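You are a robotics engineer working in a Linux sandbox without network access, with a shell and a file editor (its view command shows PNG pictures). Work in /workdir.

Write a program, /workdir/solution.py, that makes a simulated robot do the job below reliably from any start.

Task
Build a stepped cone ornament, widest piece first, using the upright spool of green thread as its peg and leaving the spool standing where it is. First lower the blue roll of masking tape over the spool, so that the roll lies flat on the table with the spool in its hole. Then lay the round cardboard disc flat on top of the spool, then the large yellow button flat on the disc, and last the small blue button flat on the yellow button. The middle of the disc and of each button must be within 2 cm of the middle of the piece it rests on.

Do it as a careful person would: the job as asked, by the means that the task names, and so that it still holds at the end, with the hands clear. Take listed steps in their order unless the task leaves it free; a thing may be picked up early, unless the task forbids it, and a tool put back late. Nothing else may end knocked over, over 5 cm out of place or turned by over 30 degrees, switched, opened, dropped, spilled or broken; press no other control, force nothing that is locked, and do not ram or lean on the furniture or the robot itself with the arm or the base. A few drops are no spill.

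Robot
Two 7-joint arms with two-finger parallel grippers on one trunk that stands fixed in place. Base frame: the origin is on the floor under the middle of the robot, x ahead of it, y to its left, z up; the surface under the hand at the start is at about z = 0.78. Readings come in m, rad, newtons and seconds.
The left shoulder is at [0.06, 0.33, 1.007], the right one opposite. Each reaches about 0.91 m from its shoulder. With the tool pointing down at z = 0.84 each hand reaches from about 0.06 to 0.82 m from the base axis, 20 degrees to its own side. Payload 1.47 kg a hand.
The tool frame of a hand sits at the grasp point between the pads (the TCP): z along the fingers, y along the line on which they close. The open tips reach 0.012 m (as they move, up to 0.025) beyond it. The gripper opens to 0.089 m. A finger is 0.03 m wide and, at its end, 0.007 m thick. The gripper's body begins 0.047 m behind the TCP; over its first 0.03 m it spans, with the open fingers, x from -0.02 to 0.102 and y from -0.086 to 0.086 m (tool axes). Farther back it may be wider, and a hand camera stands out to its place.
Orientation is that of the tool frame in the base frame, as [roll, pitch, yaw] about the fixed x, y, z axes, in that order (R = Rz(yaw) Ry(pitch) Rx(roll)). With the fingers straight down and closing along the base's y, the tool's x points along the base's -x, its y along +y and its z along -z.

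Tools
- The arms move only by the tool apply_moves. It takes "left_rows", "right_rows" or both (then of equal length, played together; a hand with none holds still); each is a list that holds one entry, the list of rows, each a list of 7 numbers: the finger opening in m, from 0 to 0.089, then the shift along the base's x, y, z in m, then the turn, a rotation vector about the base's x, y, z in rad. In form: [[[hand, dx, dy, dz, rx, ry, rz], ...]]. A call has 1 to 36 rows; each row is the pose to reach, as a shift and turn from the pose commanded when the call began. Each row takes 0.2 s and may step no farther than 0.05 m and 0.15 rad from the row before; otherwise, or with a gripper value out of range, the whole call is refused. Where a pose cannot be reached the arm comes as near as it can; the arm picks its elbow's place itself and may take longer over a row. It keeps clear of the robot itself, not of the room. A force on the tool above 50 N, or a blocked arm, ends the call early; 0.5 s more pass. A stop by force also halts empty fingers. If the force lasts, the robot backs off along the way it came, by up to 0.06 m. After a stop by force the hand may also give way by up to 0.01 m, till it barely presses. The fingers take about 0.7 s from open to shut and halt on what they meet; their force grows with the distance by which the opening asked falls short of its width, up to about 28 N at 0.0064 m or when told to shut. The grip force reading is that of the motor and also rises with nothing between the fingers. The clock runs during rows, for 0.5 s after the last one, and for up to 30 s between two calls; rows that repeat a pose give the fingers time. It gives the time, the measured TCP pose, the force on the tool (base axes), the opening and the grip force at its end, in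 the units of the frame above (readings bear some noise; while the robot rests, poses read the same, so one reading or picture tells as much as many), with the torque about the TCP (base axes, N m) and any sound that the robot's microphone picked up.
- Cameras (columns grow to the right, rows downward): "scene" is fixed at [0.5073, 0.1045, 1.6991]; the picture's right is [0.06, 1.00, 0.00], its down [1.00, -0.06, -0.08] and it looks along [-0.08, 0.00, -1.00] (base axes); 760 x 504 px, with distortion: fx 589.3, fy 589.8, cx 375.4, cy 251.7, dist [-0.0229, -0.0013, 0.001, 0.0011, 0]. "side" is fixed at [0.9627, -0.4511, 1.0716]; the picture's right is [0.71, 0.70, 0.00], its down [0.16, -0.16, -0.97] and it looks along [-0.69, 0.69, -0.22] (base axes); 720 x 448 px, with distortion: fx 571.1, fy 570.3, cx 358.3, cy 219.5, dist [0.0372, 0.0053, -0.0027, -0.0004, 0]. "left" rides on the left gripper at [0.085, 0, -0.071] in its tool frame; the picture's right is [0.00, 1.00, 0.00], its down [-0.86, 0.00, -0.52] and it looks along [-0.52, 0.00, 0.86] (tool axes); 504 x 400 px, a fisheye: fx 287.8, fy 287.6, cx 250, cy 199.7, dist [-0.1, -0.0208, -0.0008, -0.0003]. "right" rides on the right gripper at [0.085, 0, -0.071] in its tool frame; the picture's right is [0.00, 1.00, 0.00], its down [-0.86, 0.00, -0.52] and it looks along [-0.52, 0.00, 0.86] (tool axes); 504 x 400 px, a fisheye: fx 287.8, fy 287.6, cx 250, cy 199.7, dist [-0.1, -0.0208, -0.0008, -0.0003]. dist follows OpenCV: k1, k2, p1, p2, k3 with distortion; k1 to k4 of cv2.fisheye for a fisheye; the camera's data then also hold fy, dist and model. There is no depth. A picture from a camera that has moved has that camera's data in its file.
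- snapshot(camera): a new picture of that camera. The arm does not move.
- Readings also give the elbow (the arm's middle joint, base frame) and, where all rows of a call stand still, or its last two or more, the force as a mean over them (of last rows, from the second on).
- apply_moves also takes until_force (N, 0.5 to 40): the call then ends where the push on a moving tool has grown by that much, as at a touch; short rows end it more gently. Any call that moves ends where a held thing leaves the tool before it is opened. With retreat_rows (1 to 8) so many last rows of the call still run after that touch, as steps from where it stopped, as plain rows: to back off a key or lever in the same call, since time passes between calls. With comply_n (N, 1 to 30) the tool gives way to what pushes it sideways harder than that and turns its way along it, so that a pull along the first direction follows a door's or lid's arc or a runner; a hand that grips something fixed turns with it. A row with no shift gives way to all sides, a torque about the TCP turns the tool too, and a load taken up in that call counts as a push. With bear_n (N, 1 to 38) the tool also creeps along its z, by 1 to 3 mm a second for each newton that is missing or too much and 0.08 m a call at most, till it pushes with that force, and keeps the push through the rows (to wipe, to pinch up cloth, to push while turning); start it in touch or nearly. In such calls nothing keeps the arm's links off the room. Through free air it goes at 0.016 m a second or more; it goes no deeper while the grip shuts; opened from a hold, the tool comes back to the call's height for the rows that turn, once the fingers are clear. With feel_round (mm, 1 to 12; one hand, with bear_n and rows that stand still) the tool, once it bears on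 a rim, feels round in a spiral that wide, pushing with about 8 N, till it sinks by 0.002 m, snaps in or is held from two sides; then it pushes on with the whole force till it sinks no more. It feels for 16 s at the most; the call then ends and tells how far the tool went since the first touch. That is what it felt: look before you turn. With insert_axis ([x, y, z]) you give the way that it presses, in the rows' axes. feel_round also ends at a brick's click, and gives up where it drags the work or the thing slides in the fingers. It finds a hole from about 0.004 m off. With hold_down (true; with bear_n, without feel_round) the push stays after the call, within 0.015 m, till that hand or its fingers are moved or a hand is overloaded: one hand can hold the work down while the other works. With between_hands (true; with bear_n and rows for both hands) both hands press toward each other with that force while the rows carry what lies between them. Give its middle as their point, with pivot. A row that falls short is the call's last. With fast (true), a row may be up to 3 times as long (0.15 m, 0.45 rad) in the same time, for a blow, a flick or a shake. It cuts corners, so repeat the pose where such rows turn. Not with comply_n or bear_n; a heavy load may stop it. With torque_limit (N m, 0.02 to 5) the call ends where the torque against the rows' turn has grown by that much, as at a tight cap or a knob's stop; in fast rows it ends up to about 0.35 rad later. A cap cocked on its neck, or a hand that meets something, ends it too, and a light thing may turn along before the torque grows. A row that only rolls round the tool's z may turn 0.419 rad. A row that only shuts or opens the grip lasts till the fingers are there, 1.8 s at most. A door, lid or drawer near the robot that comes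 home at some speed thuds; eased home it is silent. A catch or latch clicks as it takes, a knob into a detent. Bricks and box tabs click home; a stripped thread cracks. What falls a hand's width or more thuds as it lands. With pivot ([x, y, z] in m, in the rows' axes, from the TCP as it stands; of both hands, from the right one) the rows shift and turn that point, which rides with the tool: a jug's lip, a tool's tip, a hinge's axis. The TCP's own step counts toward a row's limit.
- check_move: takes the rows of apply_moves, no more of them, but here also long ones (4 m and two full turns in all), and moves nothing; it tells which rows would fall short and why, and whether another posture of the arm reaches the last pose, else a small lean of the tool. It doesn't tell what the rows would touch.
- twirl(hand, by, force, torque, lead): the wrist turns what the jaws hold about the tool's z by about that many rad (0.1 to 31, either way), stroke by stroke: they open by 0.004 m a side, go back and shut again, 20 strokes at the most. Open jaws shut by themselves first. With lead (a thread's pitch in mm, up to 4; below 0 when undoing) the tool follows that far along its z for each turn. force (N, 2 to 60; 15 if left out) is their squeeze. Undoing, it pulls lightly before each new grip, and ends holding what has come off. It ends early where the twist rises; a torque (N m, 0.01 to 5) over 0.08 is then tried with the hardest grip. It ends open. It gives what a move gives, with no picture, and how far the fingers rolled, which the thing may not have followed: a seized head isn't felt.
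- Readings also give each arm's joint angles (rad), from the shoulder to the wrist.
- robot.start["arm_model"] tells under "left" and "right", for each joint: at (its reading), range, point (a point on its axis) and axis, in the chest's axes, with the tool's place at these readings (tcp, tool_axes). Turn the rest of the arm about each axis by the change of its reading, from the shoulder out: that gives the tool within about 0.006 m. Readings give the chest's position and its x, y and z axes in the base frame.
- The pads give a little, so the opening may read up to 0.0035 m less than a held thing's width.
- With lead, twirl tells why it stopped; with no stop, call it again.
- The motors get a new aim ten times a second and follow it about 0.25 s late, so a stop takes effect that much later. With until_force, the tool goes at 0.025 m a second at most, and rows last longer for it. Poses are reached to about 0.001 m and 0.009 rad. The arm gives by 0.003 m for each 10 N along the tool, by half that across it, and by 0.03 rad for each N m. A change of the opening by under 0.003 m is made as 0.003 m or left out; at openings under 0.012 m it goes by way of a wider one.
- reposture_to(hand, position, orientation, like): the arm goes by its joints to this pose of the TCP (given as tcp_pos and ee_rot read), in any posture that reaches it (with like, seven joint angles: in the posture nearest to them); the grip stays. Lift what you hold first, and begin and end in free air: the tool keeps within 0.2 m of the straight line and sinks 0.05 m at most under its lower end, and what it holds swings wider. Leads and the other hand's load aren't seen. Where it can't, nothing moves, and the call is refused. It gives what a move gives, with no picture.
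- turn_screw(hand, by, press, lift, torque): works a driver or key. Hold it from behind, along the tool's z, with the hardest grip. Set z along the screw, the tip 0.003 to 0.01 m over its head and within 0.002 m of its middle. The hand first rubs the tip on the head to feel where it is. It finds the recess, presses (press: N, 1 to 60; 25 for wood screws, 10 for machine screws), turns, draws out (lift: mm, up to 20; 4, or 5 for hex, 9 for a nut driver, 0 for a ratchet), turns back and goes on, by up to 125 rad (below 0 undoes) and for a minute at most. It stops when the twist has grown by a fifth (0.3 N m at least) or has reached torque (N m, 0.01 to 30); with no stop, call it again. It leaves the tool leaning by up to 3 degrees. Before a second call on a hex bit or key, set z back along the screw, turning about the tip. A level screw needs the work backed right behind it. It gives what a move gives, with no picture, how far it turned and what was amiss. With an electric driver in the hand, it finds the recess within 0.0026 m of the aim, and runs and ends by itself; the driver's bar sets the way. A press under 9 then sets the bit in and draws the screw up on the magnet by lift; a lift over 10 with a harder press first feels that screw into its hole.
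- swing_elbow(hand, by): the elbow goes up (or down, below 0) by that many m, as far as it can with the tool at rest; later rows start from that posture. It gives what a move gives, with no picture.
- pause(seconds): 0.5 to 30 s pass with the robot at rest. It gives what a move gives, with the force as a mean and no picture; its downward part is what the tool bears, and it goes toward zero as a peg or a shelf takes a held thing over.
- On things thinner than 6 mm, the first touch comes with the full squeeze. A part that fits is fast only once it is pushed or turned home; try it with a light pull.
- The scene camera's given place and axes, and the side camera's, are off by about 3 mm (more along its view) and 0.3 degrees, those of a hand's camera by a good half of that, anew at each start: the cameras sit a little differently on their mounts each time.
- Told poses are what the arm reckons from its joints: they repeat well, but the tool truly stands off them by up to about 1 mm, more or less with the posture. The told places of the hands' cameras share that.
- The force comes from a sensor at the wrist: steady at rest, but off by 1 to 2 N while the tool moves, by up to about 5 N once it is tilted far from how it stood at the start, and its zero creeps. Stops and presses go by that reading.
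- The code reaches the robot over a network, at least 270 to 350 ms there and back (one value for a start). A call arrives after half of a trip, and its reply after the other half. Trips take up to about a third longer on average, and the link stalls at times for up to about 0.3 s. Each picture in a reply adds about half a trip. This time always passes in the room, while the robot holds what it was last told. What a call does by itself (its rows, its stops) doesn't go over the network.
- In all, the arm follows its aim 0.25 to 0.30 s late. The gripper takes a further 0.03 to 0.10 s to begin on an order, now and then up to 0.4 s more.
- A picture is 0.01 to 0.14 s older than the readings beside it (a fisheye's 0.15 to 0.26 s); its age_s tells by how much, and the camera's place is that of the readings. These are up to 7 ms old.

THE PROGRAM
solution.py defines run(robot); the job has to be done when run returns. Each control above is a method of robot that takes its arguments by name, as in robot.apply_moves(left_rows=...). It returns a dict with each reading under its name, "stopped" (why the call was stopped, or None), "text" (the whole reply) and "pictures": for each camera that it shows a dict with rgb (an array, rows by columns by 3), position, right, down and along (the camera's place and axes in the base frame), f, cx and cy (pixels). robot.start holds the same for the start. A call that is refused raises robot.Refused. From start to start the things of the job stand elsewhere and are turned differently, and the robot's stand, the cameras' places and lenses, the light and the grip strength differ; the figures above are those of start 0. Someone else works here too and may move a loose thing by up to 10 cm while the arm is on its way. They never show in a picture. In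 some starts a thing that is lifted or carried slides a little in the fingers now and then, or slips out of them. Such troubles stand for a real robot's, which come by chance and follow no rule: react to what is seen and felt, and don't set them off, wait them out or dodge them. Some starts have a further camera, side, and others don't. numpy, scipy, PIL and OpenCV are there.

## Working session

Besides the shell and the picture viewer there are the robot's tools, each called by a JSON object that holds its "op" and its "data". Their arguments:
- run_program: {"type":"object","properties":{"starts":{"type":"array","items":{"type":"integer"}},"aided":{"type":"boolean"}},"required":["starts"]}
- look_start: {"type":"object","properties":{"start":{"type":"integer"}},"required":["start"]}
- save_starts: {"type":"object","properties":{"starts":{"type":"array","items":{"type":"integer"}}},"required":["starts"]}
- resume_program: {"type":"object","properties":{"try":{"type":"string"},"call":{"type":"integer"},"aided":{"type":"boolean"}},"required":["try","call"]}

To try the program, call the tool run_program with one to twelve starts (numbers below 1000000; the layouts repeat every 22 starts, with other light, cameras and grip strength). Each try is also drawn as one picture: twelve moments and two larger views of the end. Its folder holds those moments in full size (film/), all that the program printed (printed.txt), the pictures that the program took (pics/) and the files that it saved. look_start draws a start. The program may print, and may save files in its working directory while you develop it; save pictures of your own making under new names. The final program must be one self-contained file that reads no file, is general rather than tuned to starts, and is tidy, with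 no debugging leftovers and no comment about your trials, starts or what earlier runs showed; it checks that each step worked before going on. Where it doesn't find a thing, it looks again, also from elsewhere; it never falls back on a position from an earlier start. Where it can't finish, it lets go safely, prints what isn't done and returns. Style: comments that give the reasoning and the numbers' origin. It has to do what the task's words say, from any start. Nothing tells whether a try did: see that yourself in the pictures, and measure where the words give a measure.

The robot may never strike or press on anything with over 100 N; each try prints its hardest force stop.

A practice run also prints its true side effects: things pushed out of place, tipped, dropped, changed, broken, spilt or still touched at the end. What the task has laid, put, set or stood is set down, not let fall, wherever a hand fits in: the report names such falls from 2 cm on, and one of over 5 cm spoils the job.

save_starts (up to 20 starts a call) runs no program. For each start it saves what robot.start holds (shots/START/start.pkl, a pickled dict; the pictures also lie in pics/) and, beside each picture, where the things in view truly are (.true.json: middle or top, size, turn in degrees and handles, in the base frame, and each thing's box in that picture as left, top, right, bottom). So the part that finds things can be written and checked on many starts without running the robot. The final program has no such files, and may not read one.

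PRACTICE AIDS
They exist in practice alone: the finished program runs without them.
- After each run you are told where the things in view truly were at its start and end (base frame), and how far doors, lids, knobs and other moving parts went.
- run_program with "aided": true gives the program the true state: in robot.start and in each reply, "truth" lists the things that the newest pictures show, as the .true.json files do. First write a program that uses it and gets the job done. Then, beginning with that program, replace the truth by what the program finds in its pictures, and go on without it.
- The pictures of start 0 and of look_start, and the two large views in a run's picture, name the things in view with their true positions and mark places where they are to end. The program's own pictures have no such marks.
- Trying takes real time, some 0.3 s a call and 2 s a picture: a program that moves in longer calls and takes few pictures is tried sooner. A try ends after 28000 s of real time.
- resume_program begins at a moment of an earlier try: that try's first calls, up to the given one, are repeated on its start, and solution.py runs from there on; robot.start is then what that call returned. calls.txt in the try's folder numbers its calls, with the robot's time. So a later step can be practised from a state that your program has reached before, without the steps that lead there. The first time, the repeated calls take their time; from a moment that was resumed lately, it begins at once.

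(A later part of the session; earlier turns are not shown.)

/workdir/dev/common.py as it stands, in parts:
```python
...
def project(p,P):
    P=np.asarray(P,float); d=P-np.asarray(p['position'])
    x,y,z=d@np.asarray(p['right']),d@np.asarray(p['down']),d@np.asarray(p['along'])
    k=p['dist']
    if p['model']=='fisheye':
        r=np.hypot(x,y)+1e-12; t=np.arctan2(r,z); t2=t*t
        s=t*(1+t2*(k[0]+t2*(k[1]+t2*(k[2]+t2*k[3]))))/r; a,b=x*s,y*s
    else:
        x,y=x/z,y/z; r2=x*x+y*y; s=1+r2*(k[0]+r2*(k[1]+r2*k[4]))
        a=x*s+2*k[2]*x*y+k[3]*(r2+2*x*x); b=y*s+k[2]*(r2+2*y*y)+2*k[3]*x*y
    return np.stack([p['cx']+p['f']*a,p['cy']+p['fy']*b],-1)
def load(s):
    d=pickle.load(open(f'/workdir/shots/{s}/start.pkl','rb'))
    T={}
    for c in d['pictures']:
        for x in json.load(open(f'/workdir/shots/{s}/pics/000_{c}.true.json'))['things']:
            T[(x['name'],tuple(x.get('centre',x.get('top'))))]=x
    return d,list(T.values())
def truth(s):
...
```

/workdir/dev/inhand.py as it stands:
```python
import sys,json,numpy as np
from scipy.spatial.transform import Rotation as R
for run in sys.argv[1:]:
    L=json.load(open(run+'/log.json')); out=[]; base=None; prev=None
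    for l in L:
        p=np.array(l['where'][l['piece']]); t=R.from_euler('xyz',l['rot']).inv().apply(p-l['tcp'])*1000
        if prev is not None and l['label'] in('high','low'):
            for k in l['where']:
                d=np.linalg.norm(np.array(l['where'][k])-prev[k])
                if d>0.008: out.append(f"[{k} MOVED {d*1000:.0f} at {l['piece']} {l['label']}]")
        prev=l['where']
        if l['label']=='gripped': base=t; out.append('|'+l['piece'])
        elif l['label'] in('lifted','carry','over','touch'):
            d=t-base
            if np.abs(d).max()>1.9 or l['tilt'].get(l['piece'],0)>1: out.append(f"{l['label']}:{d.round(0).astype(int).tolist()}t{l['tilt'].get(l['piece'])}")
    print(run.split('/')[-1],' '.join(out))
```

View /tmp/a.png

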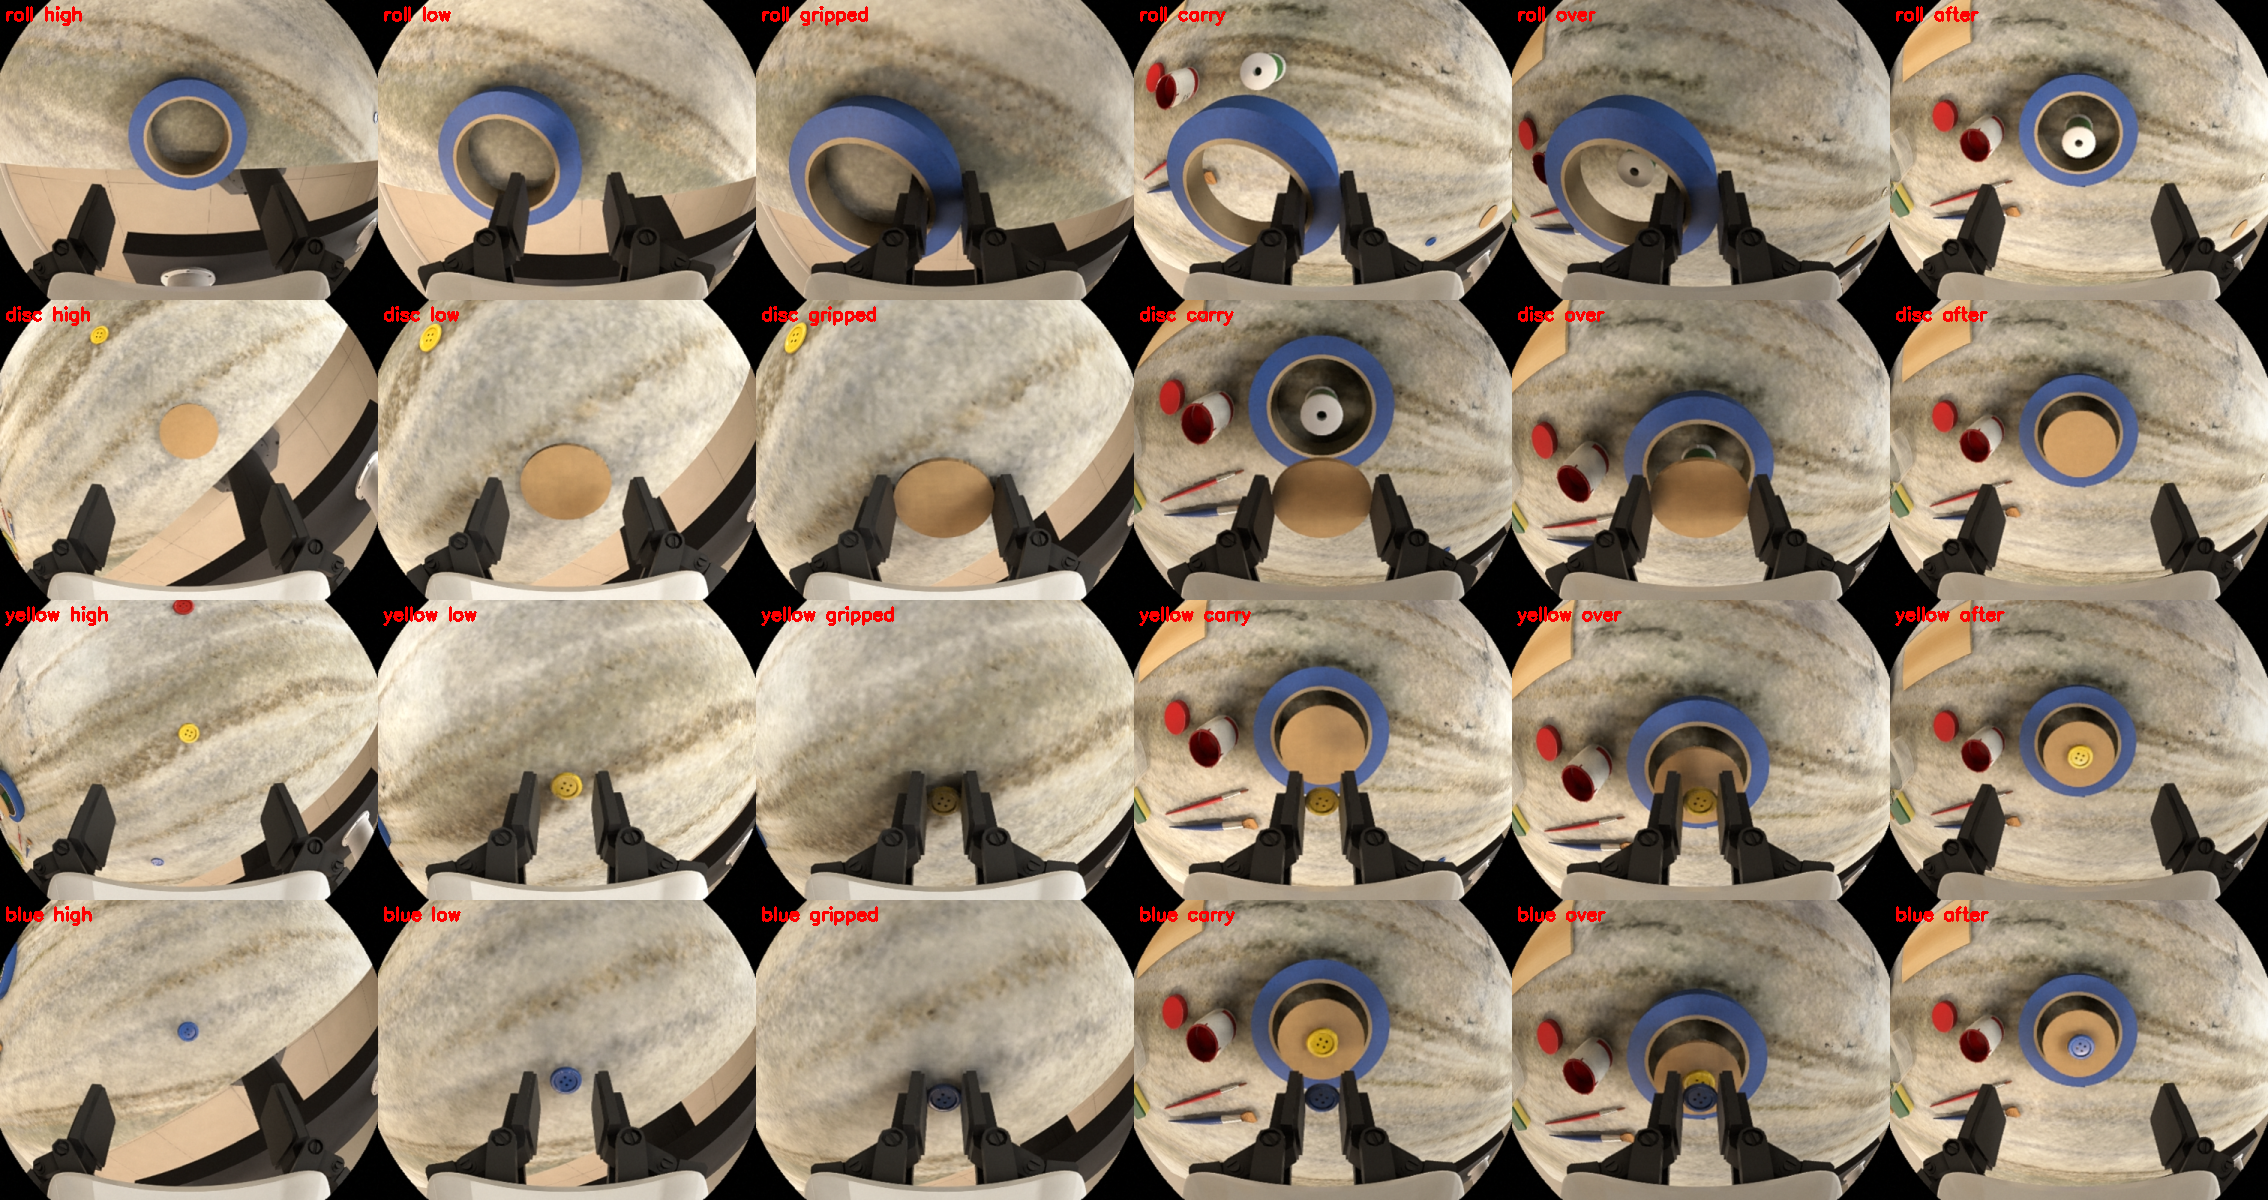

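```bash
cd /workdir && python3 dev/inhand.py runs/004_* runs/006_*; for r in runs/004_* runs/006_*; do echo $r; grep -n -B1 -E "LOST|left the tool" $r/printed.txt | cut -c1-170 | head -12; done; python3 - <<'E'
import json
print(json.dumps(json.load(open('/workdir/shots/0/pics/000_scene.true.json')))[:3500])
E
```

```text
004_start0 |roll |disc |yellow |blue
004_start16 |roll |disc lifted:[-12, 1, 74]t0 carry:[-140, 272, 56]t0 [disc MOVED 60 at disc low] |disc lifted:[-13, 1, 75]t0 carry:[-177, 227, 54]t0 |disc lifted:[-11, 1, 74]t0 carry:[-178, 224, 50]t0 |yellow |blue touch:[15, 41, 55]t0
006_start1 |roll carry:[0, 0, 1]t2 over:[0, 0, 2]t2 |disc |yellow |blue
006_start2 |roll [disc MOVED 66 at disc low] |disc |yellow carry:[-26, 35, 75]t0 |yellow |blue
006_start3 |roll |disc |yellow |blue
006_start5 |roll |disc |yellow |blue
006_start6 |roll lifted:[0, 0, 2]t4 carry:[0, 0, 2]t4 over:[0, -1, 2]t4 touch:[0, 0, 2]t4 |disc |yellow |blue
006_start8 [roll MOVED 53 at roll low] |roll |disc carry:[-6, 2, 53]t0 over:[-8, 4, 55]t0
runs/004_start0
runs/004_start16
47- look carry [ 0.494 -0.112  0.782] tilt 0 in tool [-0.1475  0.2711  0.0814]
48: LOST
--
70- look carry [ 0.473 -0.055  0.782] tilt 0 in tool [-0.1857  0.2248  0.0788]
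71: LOST
--
82-  104.3 left -> [ 0.4759 -0.0577  0.8044] -0.75 0.16 0.072 | [0.4758, -0.0572, 0.8049] [3.141, -0.154, -0.754] w 0.072 0.1 F [-0.2, 0.1, 0.4] q [0.929, 0.457, -0.185, 
83:  106.3 left -> [ 0.4759 -0.0577  0.8044] -0.75 0.16 0.053 | [0.4769, -0.058, 0.8084] [-3.138, -0.152, -0.754] w 0.0531 0.3 F [-0.4, 0.8, 1.8] q [0.932, 0.454, -0.19, 
--
89- look carry [ 0.474 -0.056  0.782] tilt 0 in tool [-0.1858  0.2241  0.0756]
90: LOST
--
runs/006_start1
runs/006_start2
74- look lifted [ 0.652 -0.152  0.856] tilt 0 in tool [-0.0092  0.0007  0.0246]
75:  101.5 right -> [0.6604 0.0556 0.8855] 0.57 0.16 0.014 | [0.659, 0.0172, 0.8855] [3.14, -0.158, 0.516] w 0.0137 0.1 F [0.2, 0.1, -0.1] q [0.618, 0.738, -0.136, 1.264,
76- look carry [ 0.659 -0.023  0.782] tilt 0 in tool [-0.0359  0.0348  0.0991]
77: LOST
runs/006_start3
runs/006_start5
runs/006_start6
runs/006_start8
48- look carry [0.509 0.003 0.807] tilt 0 in tool [-0.006   0.0024  0.0722]
49:  72.0 right -> [0.5474 0.0398 0.9091] 0.64 0.0 0.052 | [0.5136, 0.0112, 0.8815] [3.14, 0.0, 0.646] w 0.0521 0.0 F [0.1, 0.0, 0.7] q [0.656, 0.407, -0.012, 1.756, 0.00
50- look over [0.509 0.003 0.807] tilt 0 in tool [-0.0086  0.0037  0.0745]
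51: LOST
{"time_s": 0.0, "things": [{"name": "masking tape", "centre": [0.491, 0.235, 0.792], "size": [0.112, 0.112, 0.025], "yaw": -13.0, "tilt": 0, "foot_top_z": [0.78, 0.805], "box": [422, 242, 497, 316]}, {"name": "marble table", "top": [0.785, 0.0, 0.78], "size": [1.56, 0.77], "yaw": -90.0}, {"name": "cardboard disc", "centre": [0.618, -0.011, 0.782], "size": [0.06, 0.06, 0.004], "yaw": -43.0, "tilt": 0, "foot_top_z": [0.78, 0.784], "box": [285, 352, 324, 392]}, {"name": "thread spool", "centre": [0.637, 0.121, 0.801], "size": [0.028, 0.028, 0.043], "yaw": -90.0, "tilt": 0, "foot_top_z": [0.78, 0.823], "box": [382, 370, 402, 393]}, {"name": "button", "centre": [0.515, -0.016, 0.782], "size": [0.022, 0.021, 0.004], "yaw": 139.0, "tilt": 0, "foot_top_z": [0.78, 0.784], "box": [291, 298, 305, 312]}, {"name": "button", "centre": [0.456, 0.027, 0.782], "size": [0.022, 0.021, 0.004], "yaw": 109.0, "tilt": 0, "foot_top_z": [0.78, 0.784], "box": [316, 258, 330, 272]}, {"name": "button", "centre": [0.695, -0.262, 0.782], "size": [0.022, 0.021, 0.004], "yaw": -90.0, "tilt": 0, "foot_top_z": [0.78, 0.784], "box": [137, 426, 151, 440]}, {"name": "button", "centre": [0.678, -0.335, 0.782], "size": [0.022, 0.021, 0.004], "yaw": 51.0, "tilt": 0, "foot_top_z": [0.78, 0.784], "box": [90, 417, 104, 432]}, {"name": "wide blue brush", "centre": [0.665, 0.37, 0.786], "size": [0.19, 0.018, 0.012], "yaw": -88.0, "tilt": 0, "foot_top_z": [0.78, 0.792], "box": [493, 380, 617, 399]}, {"name": "button", "centre": [0.669, -0.372, 0.782], "size": [0.022, 0.021, 0.004], "yaw": 98.0, "tilt": 0, "foot_top_z": [0.78, 0.784], "box": [65, 413, 80, 428]}, {"name": "thin red brush", "centre": [0.7, 0.36, 0.783], "size": [0.19, 0.006, 0.006], "yaw": -82.0, "tilt": 0, "foot_top_z": [0.78, 0.786], "box":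 [489, 396, 610, 424]}]}
```

```bash
cd /workdir && cat > dev/vision.py <<'E'
from collections import namedtuple
import cv2
import numpy as np

TABLE_Z = 0.78
UP = np.array([0.0, 0.0, 1.0])
Piece = namedtuple("Piece", "name colour radius bore height")
ROLL = Piece("roll", "blue", 0.0555, 0.041, 0.025)
SPOOL = Piece("spool", "white", 0.014, 0.003, 0.043)
DISC = Piece("disc", "tan", 0.030, 0.0, 0.004)
YELLOW = Piece("yellow", "yellow", 0.011, 0.0, 0.004)
BLUE = Piece("blue", "blue", 0.011, 0.0, 0.004)
Sighting = namedtuple("Sighting", "quality centre normal info")
AREA = (np.array([0.52, 0.04]), (0.36, 0.50))


def grid(middle, half, z, cell):
    xs, ys = (m + cell * np.arange(-round(h / cell), round(h / cell) + 1) for m, h in zip(middle, half))
    return np.stack(np.meshgrid(xs, ys, [z], indexing="ij"), -1)[:, :, 0]


def ring_mean(image, inner, outer, cell):
    n = int(np.ceil(outer / cell))
    r = cell * np.hypot(*np.mgrid[-n:n + 1, -n:n + 1])
    kernel = ((r >= inner) & (r <= outer)).astype(np.float32)
    return cv2.filter2D(image.astype(np.float32), -1, kernel / kernel.sum(), borderType=cv2.BORDER_REPLICATE)


class View:
    def __init__(self, picture, neutral=None):
        self.lens = picture
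        self.eye = np.array(picture["position"], float)
        self.axes = np.array([picture[k] for k in ("right", "down", "along")], float)
        r, g, b = cv2.split(np.log(cv2.GaussianBlur(picture["rgb"].astype(np.float32), (0, 0), 0.8) + 4))
        self.image = cv2.merge([r - g, b - g, g])
        if neutral is None:
            table = self.sample(grid((0.61, 0.0), (0.19, 0.3), TABLE_Z, 0.006)).reshape(-1, 3)
            table = table[table[:, 2] > np.log(80)]
            neutral = np.median(table, axis=0)
        self.neutral = neutral
        self.image -= neutral

    def pixel_size(self, point):
        return np.linalg.norm(point - self.eye) / self.lens["f"]

    def sample(self, points):
        x, y, z = np.moveaxis((points - self.eye) @ self.axes.T, -1, 0)
        k, r = self.lens["dist"], np.hypot(x, y) + 1e-9
        angle = np.arctan2(r, z)
        if self.lens["model"] == "fisheye":
            s = angle * np.polyval([*k[::-1], 1], angle ** 2) / r
            a, b = x * s, y * s
        else:
            x, y = x / z, y / z
            r2 = x * x + y * y
            s = 1 + r2 * (k[0] + r2 * (k[1] + r2 * k[4]))
            a = x * s + 2 * k[2] * x * y + k[3] * (r2 + 2 * x * x)
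            b = y * s + 2 * k[3] * x * y + k[2] * (r2 + 2 * y * y)
        col = np.where(angle < 1.15, self.lens["cx"] + self.lens["f"] * a, -9).astype(np.float32)
        row = (self.lens["cy"] + self.lens["fy"] * b).astype(np.float32)
        return cv2.remap(self.image, col, row, cv2.INTER_LINEAR, borderValue=(np.nan,) * 3)


def has_colour(samples, colour):
    u, v, light = np.moveaxis(samples, -1, 0)
    if colour == "blue":
        return (v > 0.12) & (u < -0.05)
    if colour == "yellow":
        return (v < -0.42) & (u > 0.25 * v) & (u < -0.33 * v)
    if colour == "tan":
        return (u + 0.25 * v > 0.055) & (u < 0.5) & (v < -0.08) & (v > -0.7)
    if colour == "green":
        return (u < -0.18) & (v < -0.1)
    return (abs(u) < 0.12) & (abs(v - 0.03) < 0.2) & (light > -1.0)


def spokes(normal, count=60):
    first = np.cross(normal, [1.0, 0.0, 0.0])
    first /= np.linalg.norm(first)
    angle = np.linspace(0, 2 * np.pi, count, endpoint=False)[:, None]
    return np.cos(angle) * first + np.sin(angle) * np.cross(normal, first)


def edge_gaps(view, piece, centre, normal, span):
    out = spokes(normal)
    top = centre + normal * piece.height / 2
    rim = top + piece.radius * out
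    if piece is not SPOOL:
        rim -= np.outer(np.sum((view.eye - rim) * out, 1) > 0, normal * piece.height)
    if piece is ROLL:
        rim, out = np.vstack([rim, top + piece.bore * out]), np.vstack([out, out])
    px = view.pixel_size(top)
    steps = px * np.arange(-span - 1, span + 1.1, 0.5)
    line = view.sample(rim[:, None] + steps[:, None] * out[:, None]) * (4, 2, 1)
    change = np.nan_to_num(np.linalg.norm(line[:, 4:] - line[:, :-4], axis=2))
    best = change.argmax(1)
    real = (change.max(1) > 0.15) & (best > 0) & (best < change.shape[1] - 1)
    ray = rim - view.eye
    pull = out - np.outer(np.sum(out * ray, 1) / (ray @ normal), normal)
    turn = np.cross(rim - centre, pull)[:, :2]
    return steps[best + 2] / px, np.hstack([pull, turn]) / px, real


def fit(views, piece, centre, normal=UP, free=False, spans=(6, 3, 3)):
    n = 5 if free else 2
    for span in spans:
        gap, slope, real = map(np.concatenate, zip(*(edge_gaps(v, piece, centre, normal, span) for v in views)))
        step = np.zeros(5)
        for scale in (span, span / 2, 1.5, 1, 1):
            weight = real / (1 + ((gap - slope @ step) / scale) ** 2) ** 2
            a = slope[:, :n]
            step[:n] = np.linalg.solve(a.T @ (a * weight[:, None]) + np.diag([1e4] * 3 + [10] * 2)[:n, :n], a.T @ (gap * weight))
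        centre = centre + step[:3]
        normal = normal + np.cross([*step[3:], 0], normal)
        normal /= np.linalg.norm(normal)
    res = gap - slope @ step
    support = np.mean(real & (abs(res) < 1.2))
    radii = np.linspace(piece.bore, piece.radius, 7)[2:6] if not piece.bore else np.linspace(piece.bore, piece.radius, 6)[1:5]
    face = centre + normal * piece.height / 2 + radii[:, None, None] * spokes(normal)
    fill = np.mean([has_colour(v.sample(face), piece.colour) for v in views])
    return Sighting(support * fill, centre, normal, (round(support, 2), round(fill, 2), round(float(np.median(res)), 1)))


def peaks(score, least, apart, count):
    score = score.copy()
    for _ in range(count):
        i, j = np.unravel_index(score.argmax(), score.shape)
        if score[i, j] < least:
            return
        yield i, j
        cv2.circle(score, (int(j), int(i)), apart, -1.0, -1)


def sightings(view, piece, foot, middle=AREA[0], half=AREA[1]):
    cell = 0.002
    points = grid(middle, np.add(half, piece.radius), foot + piece.height, cell)
    mask = has_colour(view.sample(points), piece.colour)
    score = ring_mean(mask, piece.bore, piece.radius, cell) - 0.5 * ring_mean(mask, piece.radius + 0.002, piece.radius + 0.008, cell)
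    if piece.bore:
        score -= ring_mean(mask, piece.bore - 0.008, piece.bore - 0.001, cell)
    found = [fit([view], piece, points[i, j] - UP * piece.height / 2) for i, j in peaks(score, 0.3, 6, 6)]
    return sorted(found, key=lambda s: -s.quality)
E
cat > dev/evalstart.py <<'E'
import sys,time; sys.path.insert(0,'/workdir/dev')
from common import *; from vision import *
import collections
res=collections.defaultdict(list)
for s in range(40):
    d,_=load(s); T=truth(s)
    for cam,p in d['pictures'].items():
        v=View(p)
        for piece in (ROLL,DISC,YELLOW,BLUE):
            t0=time.time(); S=sightings(v,piece,TABLE_Z); dt=time.time()-t0
            tr=[x for x in S if np.linalg.norm(x.centre-T[piece.name])<0.015]; fa=[x for x in S if np.linalg.norm(x.centre-T[piece.name])>=0.015]
            u=project(p,T[piece.name]); H,W=p['rgb'].shape[:2]; vis=0<u[0]<W and 0<u[1]<H
            res[cam,piece.name].append((s,vis,tr[0].quality if tr else 0,np.linalg.norm(tr[0].centre-T[piece.name]) if tr else np.nan,fa[0].quality if fa else 0,fa[0].centre.round(2) if fa else None,dt,tr[0].info if tr else None,fa[0].info if fa else None))
for k,v in sorted(res.items()):
    q=np.array([x[2] for x in v if x[1]]); e=np.array([x[3] for x in v]); f=np.array([x[4] for x in v])
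    print(k,'n',len(q),'true q pct',np.percentile(q,[0,10,25,50,90]).round(2),'err',np.nanpercentile(e*1000,[50,100]).round(1),'false',np.sort(f)[::-1][:5].round(2),'t',round(np.mean([x[6] for x in v]),3))
    for x in v:
        if x[4]>0.45 or (k[0]=='scene' and x[2]<0.6): print('    ',x[0],x[1],round(x[2],2),x[7],'false',round(x[4],2),x[5],x[8])
E
python3 dev/evalstart.py 2>&1 | sed 's/np.float64//g'
```

```text
('left', 'blue') n 40 true q pct [0.28 0.3  0.32 0.36 0.42] err [5.  8.2] false [0.57 0.53 0.52 0.5  0.48] t 0.035
     0 True 0.32 ((0.35), (0.92), -2.9) false 0.48 [0.46 0.2  0.78] ((0.48), (1.0), -0.1)
     2 True 0.36 ((0.38), (0.94), -2.3) false 0.48 [ 0.75 -0.37  0.78] ((0.48), (1.0), -0.0)
     6 True 0.38 ((0.38), (1.0), -2.5) false 0.46 [0.67 0.24 0.78] ((0.52), (0.9), -0.5)
     11 True 0.36 ((0.38), (0.93), -2.6) false 0.48 [0.51 0.24 0.78] ((0.48), (1.0), 0.5)
     12 True 0.34 ((0.35), (0.96), -2.1) false 0.47 [0.62 0.19 0.78] ((0.47), (1.0), 0.2)
     14 True 0.43 ((0.43), (1.0), -1.9) false 0.5 [0.51 0.15 0.78] ((0.5), (1.0), 0.2)
     18 True 0.38 ((0.38), (1.0), -2.0) false 0.47 [0.47 0.21 0.78] ((0.47), (1.0), 0.5)
     19 True 0.38 ((0.38), (0.98), -2.1) false 0.52 [ 0.54 -0.42  0.78] ((0.52), (1.0), -0.4)
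     23 True 0.3 ((0.33), (0.91), -2.3) false 0.47 [0.39 0.31 0.78] ((0.47), (1.0), 0.2)
     24 True 0.37 ((0.37), (1.0), -2.0) false 0.47 [ 0.74 -0.38  0.78] ((0.47), (1.0), -0.0)
     25 True 0.35 ((0.38), (0.92), -2.5) false 0.48 [ 0.74 -0.32  0.78] ((0.5), (0.96), -0.1)
     26 True 0.42 ((0.42), (1.0), -2.4) false 0.57 [0.45 0.25 0.78] ((0.57), (1.0), -0.2)
     27 True 0.42 ((0.42), (1.0), -1.8) false 0.53 [ 0.6  -0.48  0.78] ((0.53), (1.0), 0.2)
     36 True 0.34 ((0.37), (0.92), -2.4) false 0.47 [ 0.69 -0.27  0.78] ((0.47), (1.0), -0.1)
     39 True 0.35 ((0.38), (0.91), -1.7) false 0.47 [ 0.69 -0.31  0.78] ((0.47), (1.0), -0.0)
('left', 'disc') n 39 true q pct [0.   0.83 0.95 1.   1.  ] err [2.3 6.7] false [0.6  0.53 0.49 0.48 0.48] t 0.038
     3 True 0.94 ((1.0), (0.94), 0.0) false 0.47 [ 0.81 -0.3   0.78] ((0.47), (1.0), 0.2)
     11 True 1.0 ((1.0), (1.0), -0.1) false 0.48 [ 0.86 -0.33  0.78] ((0.48), (1.0), 0.3)
     12 True 1.0 ((1.0), (1.0), -0.0) false 0.48 [ 0.81 -0.29  0.78] ((0.48), (1.0), 0.3)
     20 True 1.0 ((1.0), (1.0), 0.0) false 0.49 [ 0.83 -0.44  0.78] ((0.52), (0.95), 0.1)
     22 True 0.85 ((0.85), (1.0), 0.0) false 0.47 [ 0.86 -0.3   0.78] ((0.47), (1.0), 0.3)
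     24 True 1.0 ((1.0), (1.0), 0.0) false 0.47 [ 0.86 -0.35  0.78] ((0.47), (1.0), 0.9)
     29 True 0.92 ((0.92), (1.0), -0.0) false 0.6 [ 0.86 -0.3   0.78] ((0.6), (1.0), 0.1)
     32 True 1.0 ((1.0), (1.0), -0.0) false 0.53 [ 0.87 -0.25  0.78] ((0.53), (1.0), 0.4)
('left', 'roll') n 39 true q pct [0.38 0.55 0.62 0.71 0.84] err [2.2 4.5] false [0 0 0 0 0] t 0.043
('left', 'yellow') n 40 true q pct [0.   0.25 0.27 0.31 0.43] err [ 5.3 10.1] false [0.65 0.63 0.62 0.58 0.56] t 0.034
     0 True 0.35 ((0.42), (0.83), -1.9) false 0.52 [0.69 0.56 0.78] ((0.52), (1.0), 0.4)
     4 True 0.28 ((0.47), (0.6), -1.5) false 0.47 [0.7  0.53 0.78] ((0.47), (1.0), -0.0)
     5 True 0.27 ((0.35), (0.78), -2.7) false 0.48 [0.55 0.39 0.78] ((0.48), (1.0), 0.4)
     6 True 0.28 ((0.43), (0.65), -2.1) false 0.49 [0.69 0.52 0.78] ((0.52), (0.94), 0.5)
     8 True 0.31 ((0.38), (0.82), -2.1) false 0.48 [0.69 0.48 0.78] ((0.52), (0.92), 0.7)
     11 True 0.28 ((0.42), (0.67), -1.5) false 0.47 [0.69 0.54 0.78] ((0.47), (1.0), 0.7)
     12 True 0.31 ((0.35), (0.89), -2.5) false 0.48 [0.65 0.54 0.78] ((0.48), (1.0), 0.2)
     17 True 0.32 ((0.38), (0.84), -1.8) false 0.47 [0.65 0.54 0.78] ((0.47), (1.0), 0.0)
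     18 True 0.29 ((0.38), (0.76), -1.5) false 0.58 [0.69 0.52 0.78] ((0.6), (0.96), 0.7)
     19 True 0.43 ((0.47), (0.91), -1.3) false 0.63 [0.49 0.43 0.78] ((0.63), (1.0), 0.0)
     23 True 0.33 ((0.4), (0.83), -1.8) false 0.47 [0.7  0.53 0.78] ((0.47), (1.0), 0.5)
     24 True 0.42 ((0.52), (0.82), -1.1) false 0.47 [0.69 0.56 0.78] ((0.52), (0.9), 0.4)
     25 True 0.27 ((0.33), (0.8), -2.7) false 0.56 [0.65 0.54 0.78] ((0.6), (0.93), 0.6)
     26 True 0.31 ((0.43), (0.72), -2.0) false 0.53 [0.71 0.53 0.78] ((0.57), (0.93), 0.3)
     27 True 0.43 ((0.45), (0.95), -1.8) false 0.65 [0.55 0.38 0.78] ((0.65), (1.0), 0.0)
     28 True 0.42 ((0.5), (0.84), -1.2) false 0.52 [0.69 0.51 0.78] ((0.52), (1.0), 0.9)
     29 True 0.27 ((0.33), (0.8), -2.3) false 0.5 [0.7  0.53 0.78] ((0.5), (1.0), 0.1)
     30 True 0 None false 0.48 [0.65 0.48 0.78] ((0.48), (1.0), 0.1)
     34 True 0.25 ((0.55), (0.46), -0.7) false 0.62 [0.65 0.53 0.78] ((0.62), (1.0), 0.5)
     39 True 0.33 ((0.38), (0.85), -2.3) false 0.47 [0.66 0.53 0.78] ((0.48), (0.97), 0.2)
('right', 'blue') n 40 true q pct [0.3  0.32 0.35 0.37 0.45] err [ 4.4 12.3] false [0.75 0.75 0.6  0.58 0.57] t 0.035
     0 True 0.35 ((0.37), (0.95), -2.5) false 0.75 [ 0.8  -0.32  0.78] ((0.75), (1.0), 0.2)
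     1 True 0.37 ((0.37), (1.0), -2.0) false 0.5 [ 0.79 -0.32  0.78] ((0.5), (1.0), 0.4)
     2 True 0.37 ((0.37), (1.0), -2.1) false 0.57 [ 0.75 -0.37  0.78] ((0.57), (1.0), 0.0)
     3 True 0.38 ((0.38), (1.0), -2.0) false 0.52 [ 0.73 -0.37  0.78] ((0.52), (1.0), 0.1)
     4 True 0.42 ((0.43), (0.97), -2.1) false 0.52 [0.45 0.25 0.78] ((0.52), (1.0), 0.1)
     5 True 0.4 ((0.4), (1.0), -1.6) false 0.58 [0.3  0.17 0.78] ((0.58), (1.0), -0.8)
     6 True 0.3 ((0.32), (0.95), -2.4) false 0.48 [ 0.8  -0.46  0.78] ((0.48), (1.0), 0.1)
     7 True 0.37 ((0.38), (0.97), -2.0) false 0.47 [ 0.8  -0.32  0.78] ((0.47), (1.0), -0.1)
     9 True 0.45 ((0.45), (1.0), -1.8) false 0.53 [ 0.75 -0.37  0.78] ((0.53), (1.0), 0.4)
     10 True 0.38 ((0.38), (0.99), -2.0) false 0.48 [ 0.79 -0.27  0.78] ((0.48), (1.0), -0.0)
     11 True 0.3 ((0.3), (1.0), -2.4) false 0.47 [ 0.79 -0.32  0.78] ((0.47), (1.0), 1.1)
     12 True 0.39 ((0.4), (0.98), -2.0) false 0.5 [ 0.74 -0.32  0.78] ((0.5), (1.0), 0.3)
     13 True 0.38 ((0.4), (0.96), -1.9) false 0.47 [ 0.79 -0.27  0.78] ((0.47), (1.0), 0.4)
     14 True 0.34 ((0.38), (0.88), -2.1) false 0.53 [ 0.74 -0.27  0.78] ((0.53), (1.0), 1.0)
     15 True 0.33 ((0.33), (0.99), -2.4) false 0.53 [ 0.79 -0.32  0.78] ((0.53), (1.0), 0.0)
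     17 True 0.37 ((0.37), (1.0), -2.0) false 0.46 [ 0.75 -0.35  0.78] ((0.48), (0.96), 0.2)
     19 True 0.34 ((0.35), (0.97), -2.2) false 0.53 [ 0.58 -0.42  0.78] ((0.53), (1.0), 0.1)
     20 True 0.31 ((0.37), (0.85), -2.9) false 0.48 [ 0.74 -0.26  0.78] ((0.48), (1.0), 0.5)
     21 True 0.35 ((0.35), (1.0), -2.2) false 0.6 [0.73 0.17 0.78] ((0.6), (1.0), -0.3)
     23 True 0.45 ((0.45), (1.0), -1.6) false 0.52 [0.48 0.31 0.78] ((0.52), (1.0), 0.2)
     24 True 0.42 ((0.42), (1.0), -1.8) false 0.52 [0.49 0.22 0.78] ((0.52), (1.0), -0.0)
     25 True 0.36 ((0.38), (0.95), -2.4) false 0.48 [0.35 0.29 0.78] ((0.48), (1.0), -0.2)
     26 True 0.36 ((0.38), (0.95), -2.2) false 0.48 [ 0.75 -0.38  0.78] ((0.48), (1.0), 0.3)
     27 True 0.4 ((0.4), (1.0), -1.8) false 0.48 [ 0.59 -0.47  0.78] ((0.48), (1.0), -0.3)
     28 True 0.4 ((0.4), (1.0), -2.0) false 0.52 [ 0.79 -0.42  0.78] ((0.52), (1.0), 0.1)
     29 True 0.35 ((0.37), (0.94), -2.6) false 0.75 [ 0.79 -0.31  0.78] ((0.75), (1.0), 0.4)
     30 True 0.32 ((0.32), (1.0), -1.7) false 0.5 [ 0.75 -0.39  0.78] ((0.5), (1.0), -0.1)
     32 True 0.35 ((0.37), (0.96), -2.6) false 0.47 [ 0.8  -0.27  0.78] ((0.47), (1.0), 2.0)
     33 True 0.35 ((0.37), (0.95), -2.5) false 0.47 [ 0.79 -0.32  0.78] ((0.47), (1.0), 0.5)
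     34 True 0.4 ((0.4), (1.0), -2.4) false 0.47 [ 0.74 -0.32  0.78] ((0.47), (1.0), -0.0)
     36 True 0.38 ((0.38), (1.0), -1.8) false 0.5 [ 0.74 -0.27  0.78] ((0.5), (1.0), 1.0)
     37 True 0.37 ((0.38), (0.98), -2.0) false 0.5 [ 0.8  -0.34  0.78] ((0.5), (1.0), 0.4)
     39 True 0.42 ((0.42), (1.0), -1.7) false 0.48 [ 0.75 -0.32  0.78] ((0.48), (1.0), -0.0)
('right', 'disc') n 40 true q pct [0.77 0.96 1.   1.   1.  ] err [2.1 5.2] false [0.5  0.5  0.46 0.45 0.45] t 0.038
     9 True 1.0 ((1.0), (1.0), -0.0) false 0.5 [0.92 0.29 0.78] ((0.5), (1.0), 0.4)
     26 True 1.0 ((1.0), (1.0), -0.0) false 0.5 [0.91 0.29 0.78] ((0.5), (1.0), 0.1)
     28 True 1.0 ((1.0), (1.0), -0.4) false 0.46 [0.91 0.26 0.78] ((0.47), (0.98), 0.2)
('right', 'roll') n 39 true q pct [0.   0.49 0.52 0.62 0.75] err [ 2.9 11.7] false [0 0 0 0 0] t 0.043
('right', 'yellow') n 40 true q pct [0.26 0.29 0.33 0.35 0.43] err [ 4.7 11.5] false [0.55 0.52 0.47 0.47 0.47] t 0.033
     7 True 0.37 ((0.43), (0.85), -1.8) false 0.47 [0.69 0.53 0.78] ((0.48), (0.96), -0.1)
     8 True 0.4 ((0.43), (0.92), -2.2) false 0.46 [0.64 0.48 0.78] ((0.48), (0.94), -0.1)
     15 True 0.43 ((0.47), (0.92), -1.5) false 0.46 [0.69 0.53 0.78] ((0.5), (0.92), 0.0)
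     19 True 0.32 ((0.37), (0.87), -2.2) false 0.52 [0.49 0.47 0.78] ((0.52), (1.0), 0.5)
     24 True 0.31 ((0.38), (0.82), -2.3) false 0.47 [0.69 0.48 0.78] ((0.52), (0.91), -0.0)
     25 True 0.28 ((0.35), (0.8), -2.5) false 0.47 [0.64 0.55 0.78] ((0.47), (1.0), 0.8)
     37 True 0.34 ((0.37), (0.93), -2.6) false 0.55 [0.69 0.56 0.78] ((0.55), (1.0), -0.1)
('scene', 'blue') n 40 true q pct [0.   0.44 0.47 0.55 1.  ] err [ 4.9 13.3] false [0.65 0.62 0.57 0.57 0.56] t 0.037
     0 True 0.58 ((0.58), (1.0), -1.1) false 0.47 [ 0.75 -0.38  0.78] ((0.47), (1.0), 0.4)
     1 True 0.92 ((0.92), (1.0), -0.9) false 0.62 [0.41 0.28 0.78] ((0.65), (0.95), 0.0)
     2 True 0.55 ((0.55), (1.0), -0.9) false 0.48 [0.54 0.16 0.78] ((0.48), (1.0), 0.5)
     3 True 0.55 ((0.55), (1.0), -0.9) false 0.51 [0.43 0.3  0.78] ((0.52), (0.99), -0.4)
     5 True 0.53 ((0.53), (1.0), -1.1) false 0.56 [0.32 0.12 0.78] ((0.58), (0.95), -0.4)
     6 True 0.65 ((0.65), (1.0), -1.0) false 0.5 [ 0.79 -0.42  0.78] ((0.5), (1.0), 0.5)
     8 True 0.45 ((0.45), (1.0), -1.2) false 0.48 [ 0.75 -0.38  0.78] ((0.48), (1.0), 0.1)
     9 True 0.48 ((0.48), (1.0), -1.3) false 0.45 [0.53 0.11 0.78] ((0.45), (1.0), -0.0)
     13 True 1.0 ((1.0), (1.0), -0.5) false 0.47 [ 0.79 -0.27  0.78] ((0.47), (1.0), 0.4)
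     14 True 0.48 ((0.48), (1.0), -1.2) false 0.45 [0.55 0.09 0.78] ((0.45), (1.0), 0.1)
     15 True 0.5 ((0.5), (1.0), -1.2) false 0.47 [ 0.74 -0.37  0.78] ((0.47), (1.0), 0.4)
     16 True 1.0 ((1.0), (1.0), -1.0) false 0.5 [ 0.75 -0.37  0.78] ((0.5), (1.0), 0.5)
     17 True 0.97 ((0.97), (1.0), 0.0) false 0.48 [ 0.69 -0.32  0.78] ((0.48), (1.0), 0.0)
     18 True 0.47 ((0.47), (1.0), -1.3) false 0.65 [0.51 0.16 0.78] ((0.67), (0.98), 0.0)
     19 True 0.42 ((0.45), (0.94), -1.3) false 0.52 [ 0.56 -0.43  0.78] ((0.52), (1.0), 0.5)
     20 True 0.53 ((0.53), (1.0), -1.0) false 0.43 [ 0.7  -0.32  0.78] ((0.43), (1.0), 0.0)
     21 True 0.43 ((0.45), (0.96), -1.5) false 0.45 [ 0.75 -0.26  0.78] ((0.45), (1.0), 0.0)
     22 True 0.47 ((0.47), (1.0), -1.5) false 0.5 [0.47 0.19 0.78] ((0.5), (1.0), -0.2)
     23 True 1.0 ((1.0), (1.0), -0.9) false 0.56 [0.41 0.29 0.78] ((0.57), (0.99), 0.5)
     24 True 0.61 ((0.83), (0.73), -0.4) false 0.52 [0.54 0.15 0.78] ((0.52), (1.0), -0.1)
     25 True 0.57 ((0.57), (1.0), -1.0) false 0.48 [0.44 0.28 0.78] ((0.48), (1.0), 0.4)
     26 True 0.58 ((0.58), (1.0), -1.0) false 0.5 [0.46 0.2  0.78] ((0.5), (1.0), 0.3)
     27 True 1.0 ((1.0), (1.0), -1.0) false 0.57 [0.34 0.15 0.78] ((0.57), (1.0), 0.4)
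     28 True 0.45 ((0.45), (1.0), -1.2) false 0.47 [ 0.8  -0.42  0.78] ((0.47), (1.0), 0.8)
     29 True 0.42 ((0.42), (1.0), -1.6) false 0.39 [0.42 0.09 0.78] ((0.4), (0.98), -0.8)
     30 True 0.55 ((0.55), (1.0), -1.0) false 0.37 [0.53 0.16 0.78] ((0.37), (1.0), -0.1)
     31 True 0.47 ((0.47), (1.0), -1.4) false 0.38 [0.51 0.08 0.78] ((0.38), (1.0), 0.1)
     32 True 0 None false 0.34 [ 0.28 -0.15  0.78] ((0.35), (0.96), 1.3)
     33 True 0.52 ((0.52), (1.0), -0.8) false 0.53 [ 0.75 -0.38  0.78] ((0.53), (1.0), -0.1)
     34 True 0.46 ((0.48), (0.96), -1.4) false 0.48 [ 0.7  -0.37  0.78] ((0.48), (1.0), 0.5)
     35 True 0.58 ((0.58), (1.0), -1.0) false 0.5 [ 0.75 -0.33  0.78] ((0.5), (1.0), -0.1)
     36 True 0.53 ((0.53), (1.0), -0.9) false 0.48 [ 0.7  -0.33  0.78] ((0.48), (1.0), 0.6)
     37 True 0.92 ((0.92), (1.0), -1.0) false 0.48 [ 0.75 -0.36  0.78] ((0.48), (1.0), -0.0)
     38 True 0.98 ((1.0), (0.98), -0.4) false 0.57 [0.54 0.27 0.78] ((0.57), (1.0), 0.1)
     39 True 0.44 ((0.45), (0.99), -1.2) false 0.52 [0.6  0.08 0.78] ((0.52), (1.0), -0.0)
('scene', 'disc') n 40 true q pct [0.   0.88 0.95 0.98 1.  ] err [ 4.8 11.2] false [0.44 0.43 0.43 0.42 0.42] t 0.04
     28 True 0 None false 0.38 [ 0.87 -0.39  0.78] ((0.38), (1.0), 0.6)
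('scene', 'roll') n 40 true q pct [0.47 0.79 0.85 0.92 0.98] err [ 4.7 11.8] false [0 0 0 0 0] t 0.045
     18 True 0.59 ((0.77), (0.77), -0.0) false 0 None None
     29 True 0.47 ((0.62), (0.76), 0.0) false 0 None None
('scene', 'yellow') n 40 true q pct [0.   0.46 0.58 0.79 1.  ] err [ 5.  13.1] false [0.52 0.43 0.42 0.42 0.37] t 0.033
     3 True 0.45 ((0.53), (0.85), -1.0) false 0 None None
     5 True 0.56 ((0.58), (0.97), -1.1) false 0.17 [0.53 0.4  0.78] ((0.48), (0.35), -0.4)
     7 True 0.55 ((0.57), (0.97), -1.0) false 0 None None
     8 True 0.56 ((0.62), (0.9), -1.0) false 0 None None
     19 True 0.55 ((0.6), (0.92), -0.8) false 0.52 [0.88 0.16 0.78] ((0.52), (1.0), 1.1)
     28 True 0.54 ((0.58), (0.93), -1.0) false 0 None None
     29 True 0.45 ((0.53), (0.84), -1.0) false 0.42 [0.7  0.52 0.78] ((0.48), (0.88), -0.1)
     32 True 0 None false 0 None None
     34 True 0.42 ((0.48), (0.88), -1.3) false 0.43 [0.65 0.54 0.78] ((0.53), (0.81), -0.1)
     35 True 0.59 ((0.62), (0.95), -0.8) false 0 None None
     38 True 0.46 ((0.52), (0.88), -1.2) false 0 None None
('side', 'blue') n 40 true q pct [0.   0.   0.   0.38 0.46] err [ 5.7 13.3] false [0.6  0.52 0.5  0.5  0.5 ] t 0.036
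     6 True 0.42 ((0.42), (1.0), -1.8) false 0.47 [0.49 0.22 0.78] ((0.47), (1.0), -0.3)
     7 True 0.4 ((0.4), (1.0), -2.1) false 0.47 [0.4  0.11 0.78] ((0.52), (0.9), 0.7)
     22 True 0 None false 0.5 [0.41 0.25 0.78] ((0.52), (0.97), 0.1)
     23 True 0 None false 0.48 [0.35 0.29 0.78] ((0.48), (1.0), -0.5)
     24 True 0.38 ((0.38), (1.0), -2.5) false 0.47 [0.48 0.19 0.78] ((0.52), (0.9), 0.3)
     25 True 0.37 ((0.38), (0.98), -2.5) false 0.5 [0.31 0.27 0.78] ((0.5), (0.99), -0.2)
     28 True 0.52 ((0.52), (1.0), -0.8) false 0.5 [0.58 0.26 0.78] ((0.5), (1.0), -0.1)
     29 True 0.33 ((0.33), (1.0), -1.5) false 0.52 [0.47 0.02 0.78] ((0.53), (0.97), -1.0)
     38 True 0.5 ((0.6), (0.83), -1.0) false 0.6 [ 0.74 -0.32  0.78] ((0.6), (1.0), 0.4)
('side', 'disc') n 40 true q pct [0.57 0.7  0.78 0.9  1.  ] err [ 4.1 14.9] false [0.52 0.47 0.45 0.43 0.4 ] t 0.039
     12 True 0.7 ((0.7), (1.0), -0.9) false 0.52 [0.64 0.1  0.78] ((0.52), (1.0), 0.9)
     32 True 0.77 ((0.77), (1.0), -0.1) false 0.47 [ 0.63 -0.06  0.78] ((0.47), (1.0), 1.1)
('side', 'roll') n 40 true q pct [0.   0.32 0.46 0.64 0.8 ] err [ 5.  13.7] false [0.57 0.48 0.   0.   0.  ] t 0.045
     22 True 0 None false 0.48 [0.5  0.22 0.79] ((0.5), (0.96), -0.3)
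     29 True 0 None false 0.57 [0.44 0.15 0.79] ((0.57), (1.0), 1.0)
('side', 'yellow') n 40 true q pct [0.  0.  0.  0.3 0.5] err [ 5.2 14.4] false [0.48 0.48 0.48 0.47 0.47] t 0.031
     2 True 0.5 ((0.5), (1.0), -1.0) false 0.47 [0.71 0.49 0.78] ((0.48), (0.98), -0.2)
     6 True 0.35 ((0.43), (0.81), -1.4) false 0.48 [0.74 0.43 0.78] ((0.48), (1.0), 0.5)
     16 True 0.42 ((0.43), (0.98), -1.6) false 0.47 [0.73 0.54 0.78] ((0.47), (1.0), 0.5)
     28 True 0 None false 0.48 [0.73 0.45 0.78] ((0.5), (0.97), 0.5)
     30 True 0.48 ((0.53), (0.9), -1.1) false 0.47 [0.69 0.49 0.78] ((0.47), (1.0), 0.5)
     33 True 0.55 ((0.7), (0.78), -0.1) false 0.48 [0.73 0.54 0.78] ((0.48), (1.0), 0.1)
     38 True 0.51 ((0.53), (0.95), -1.0) false 0.47 [0.74 0.54 0.78] ((0.48), (0.98), 0.4)
```

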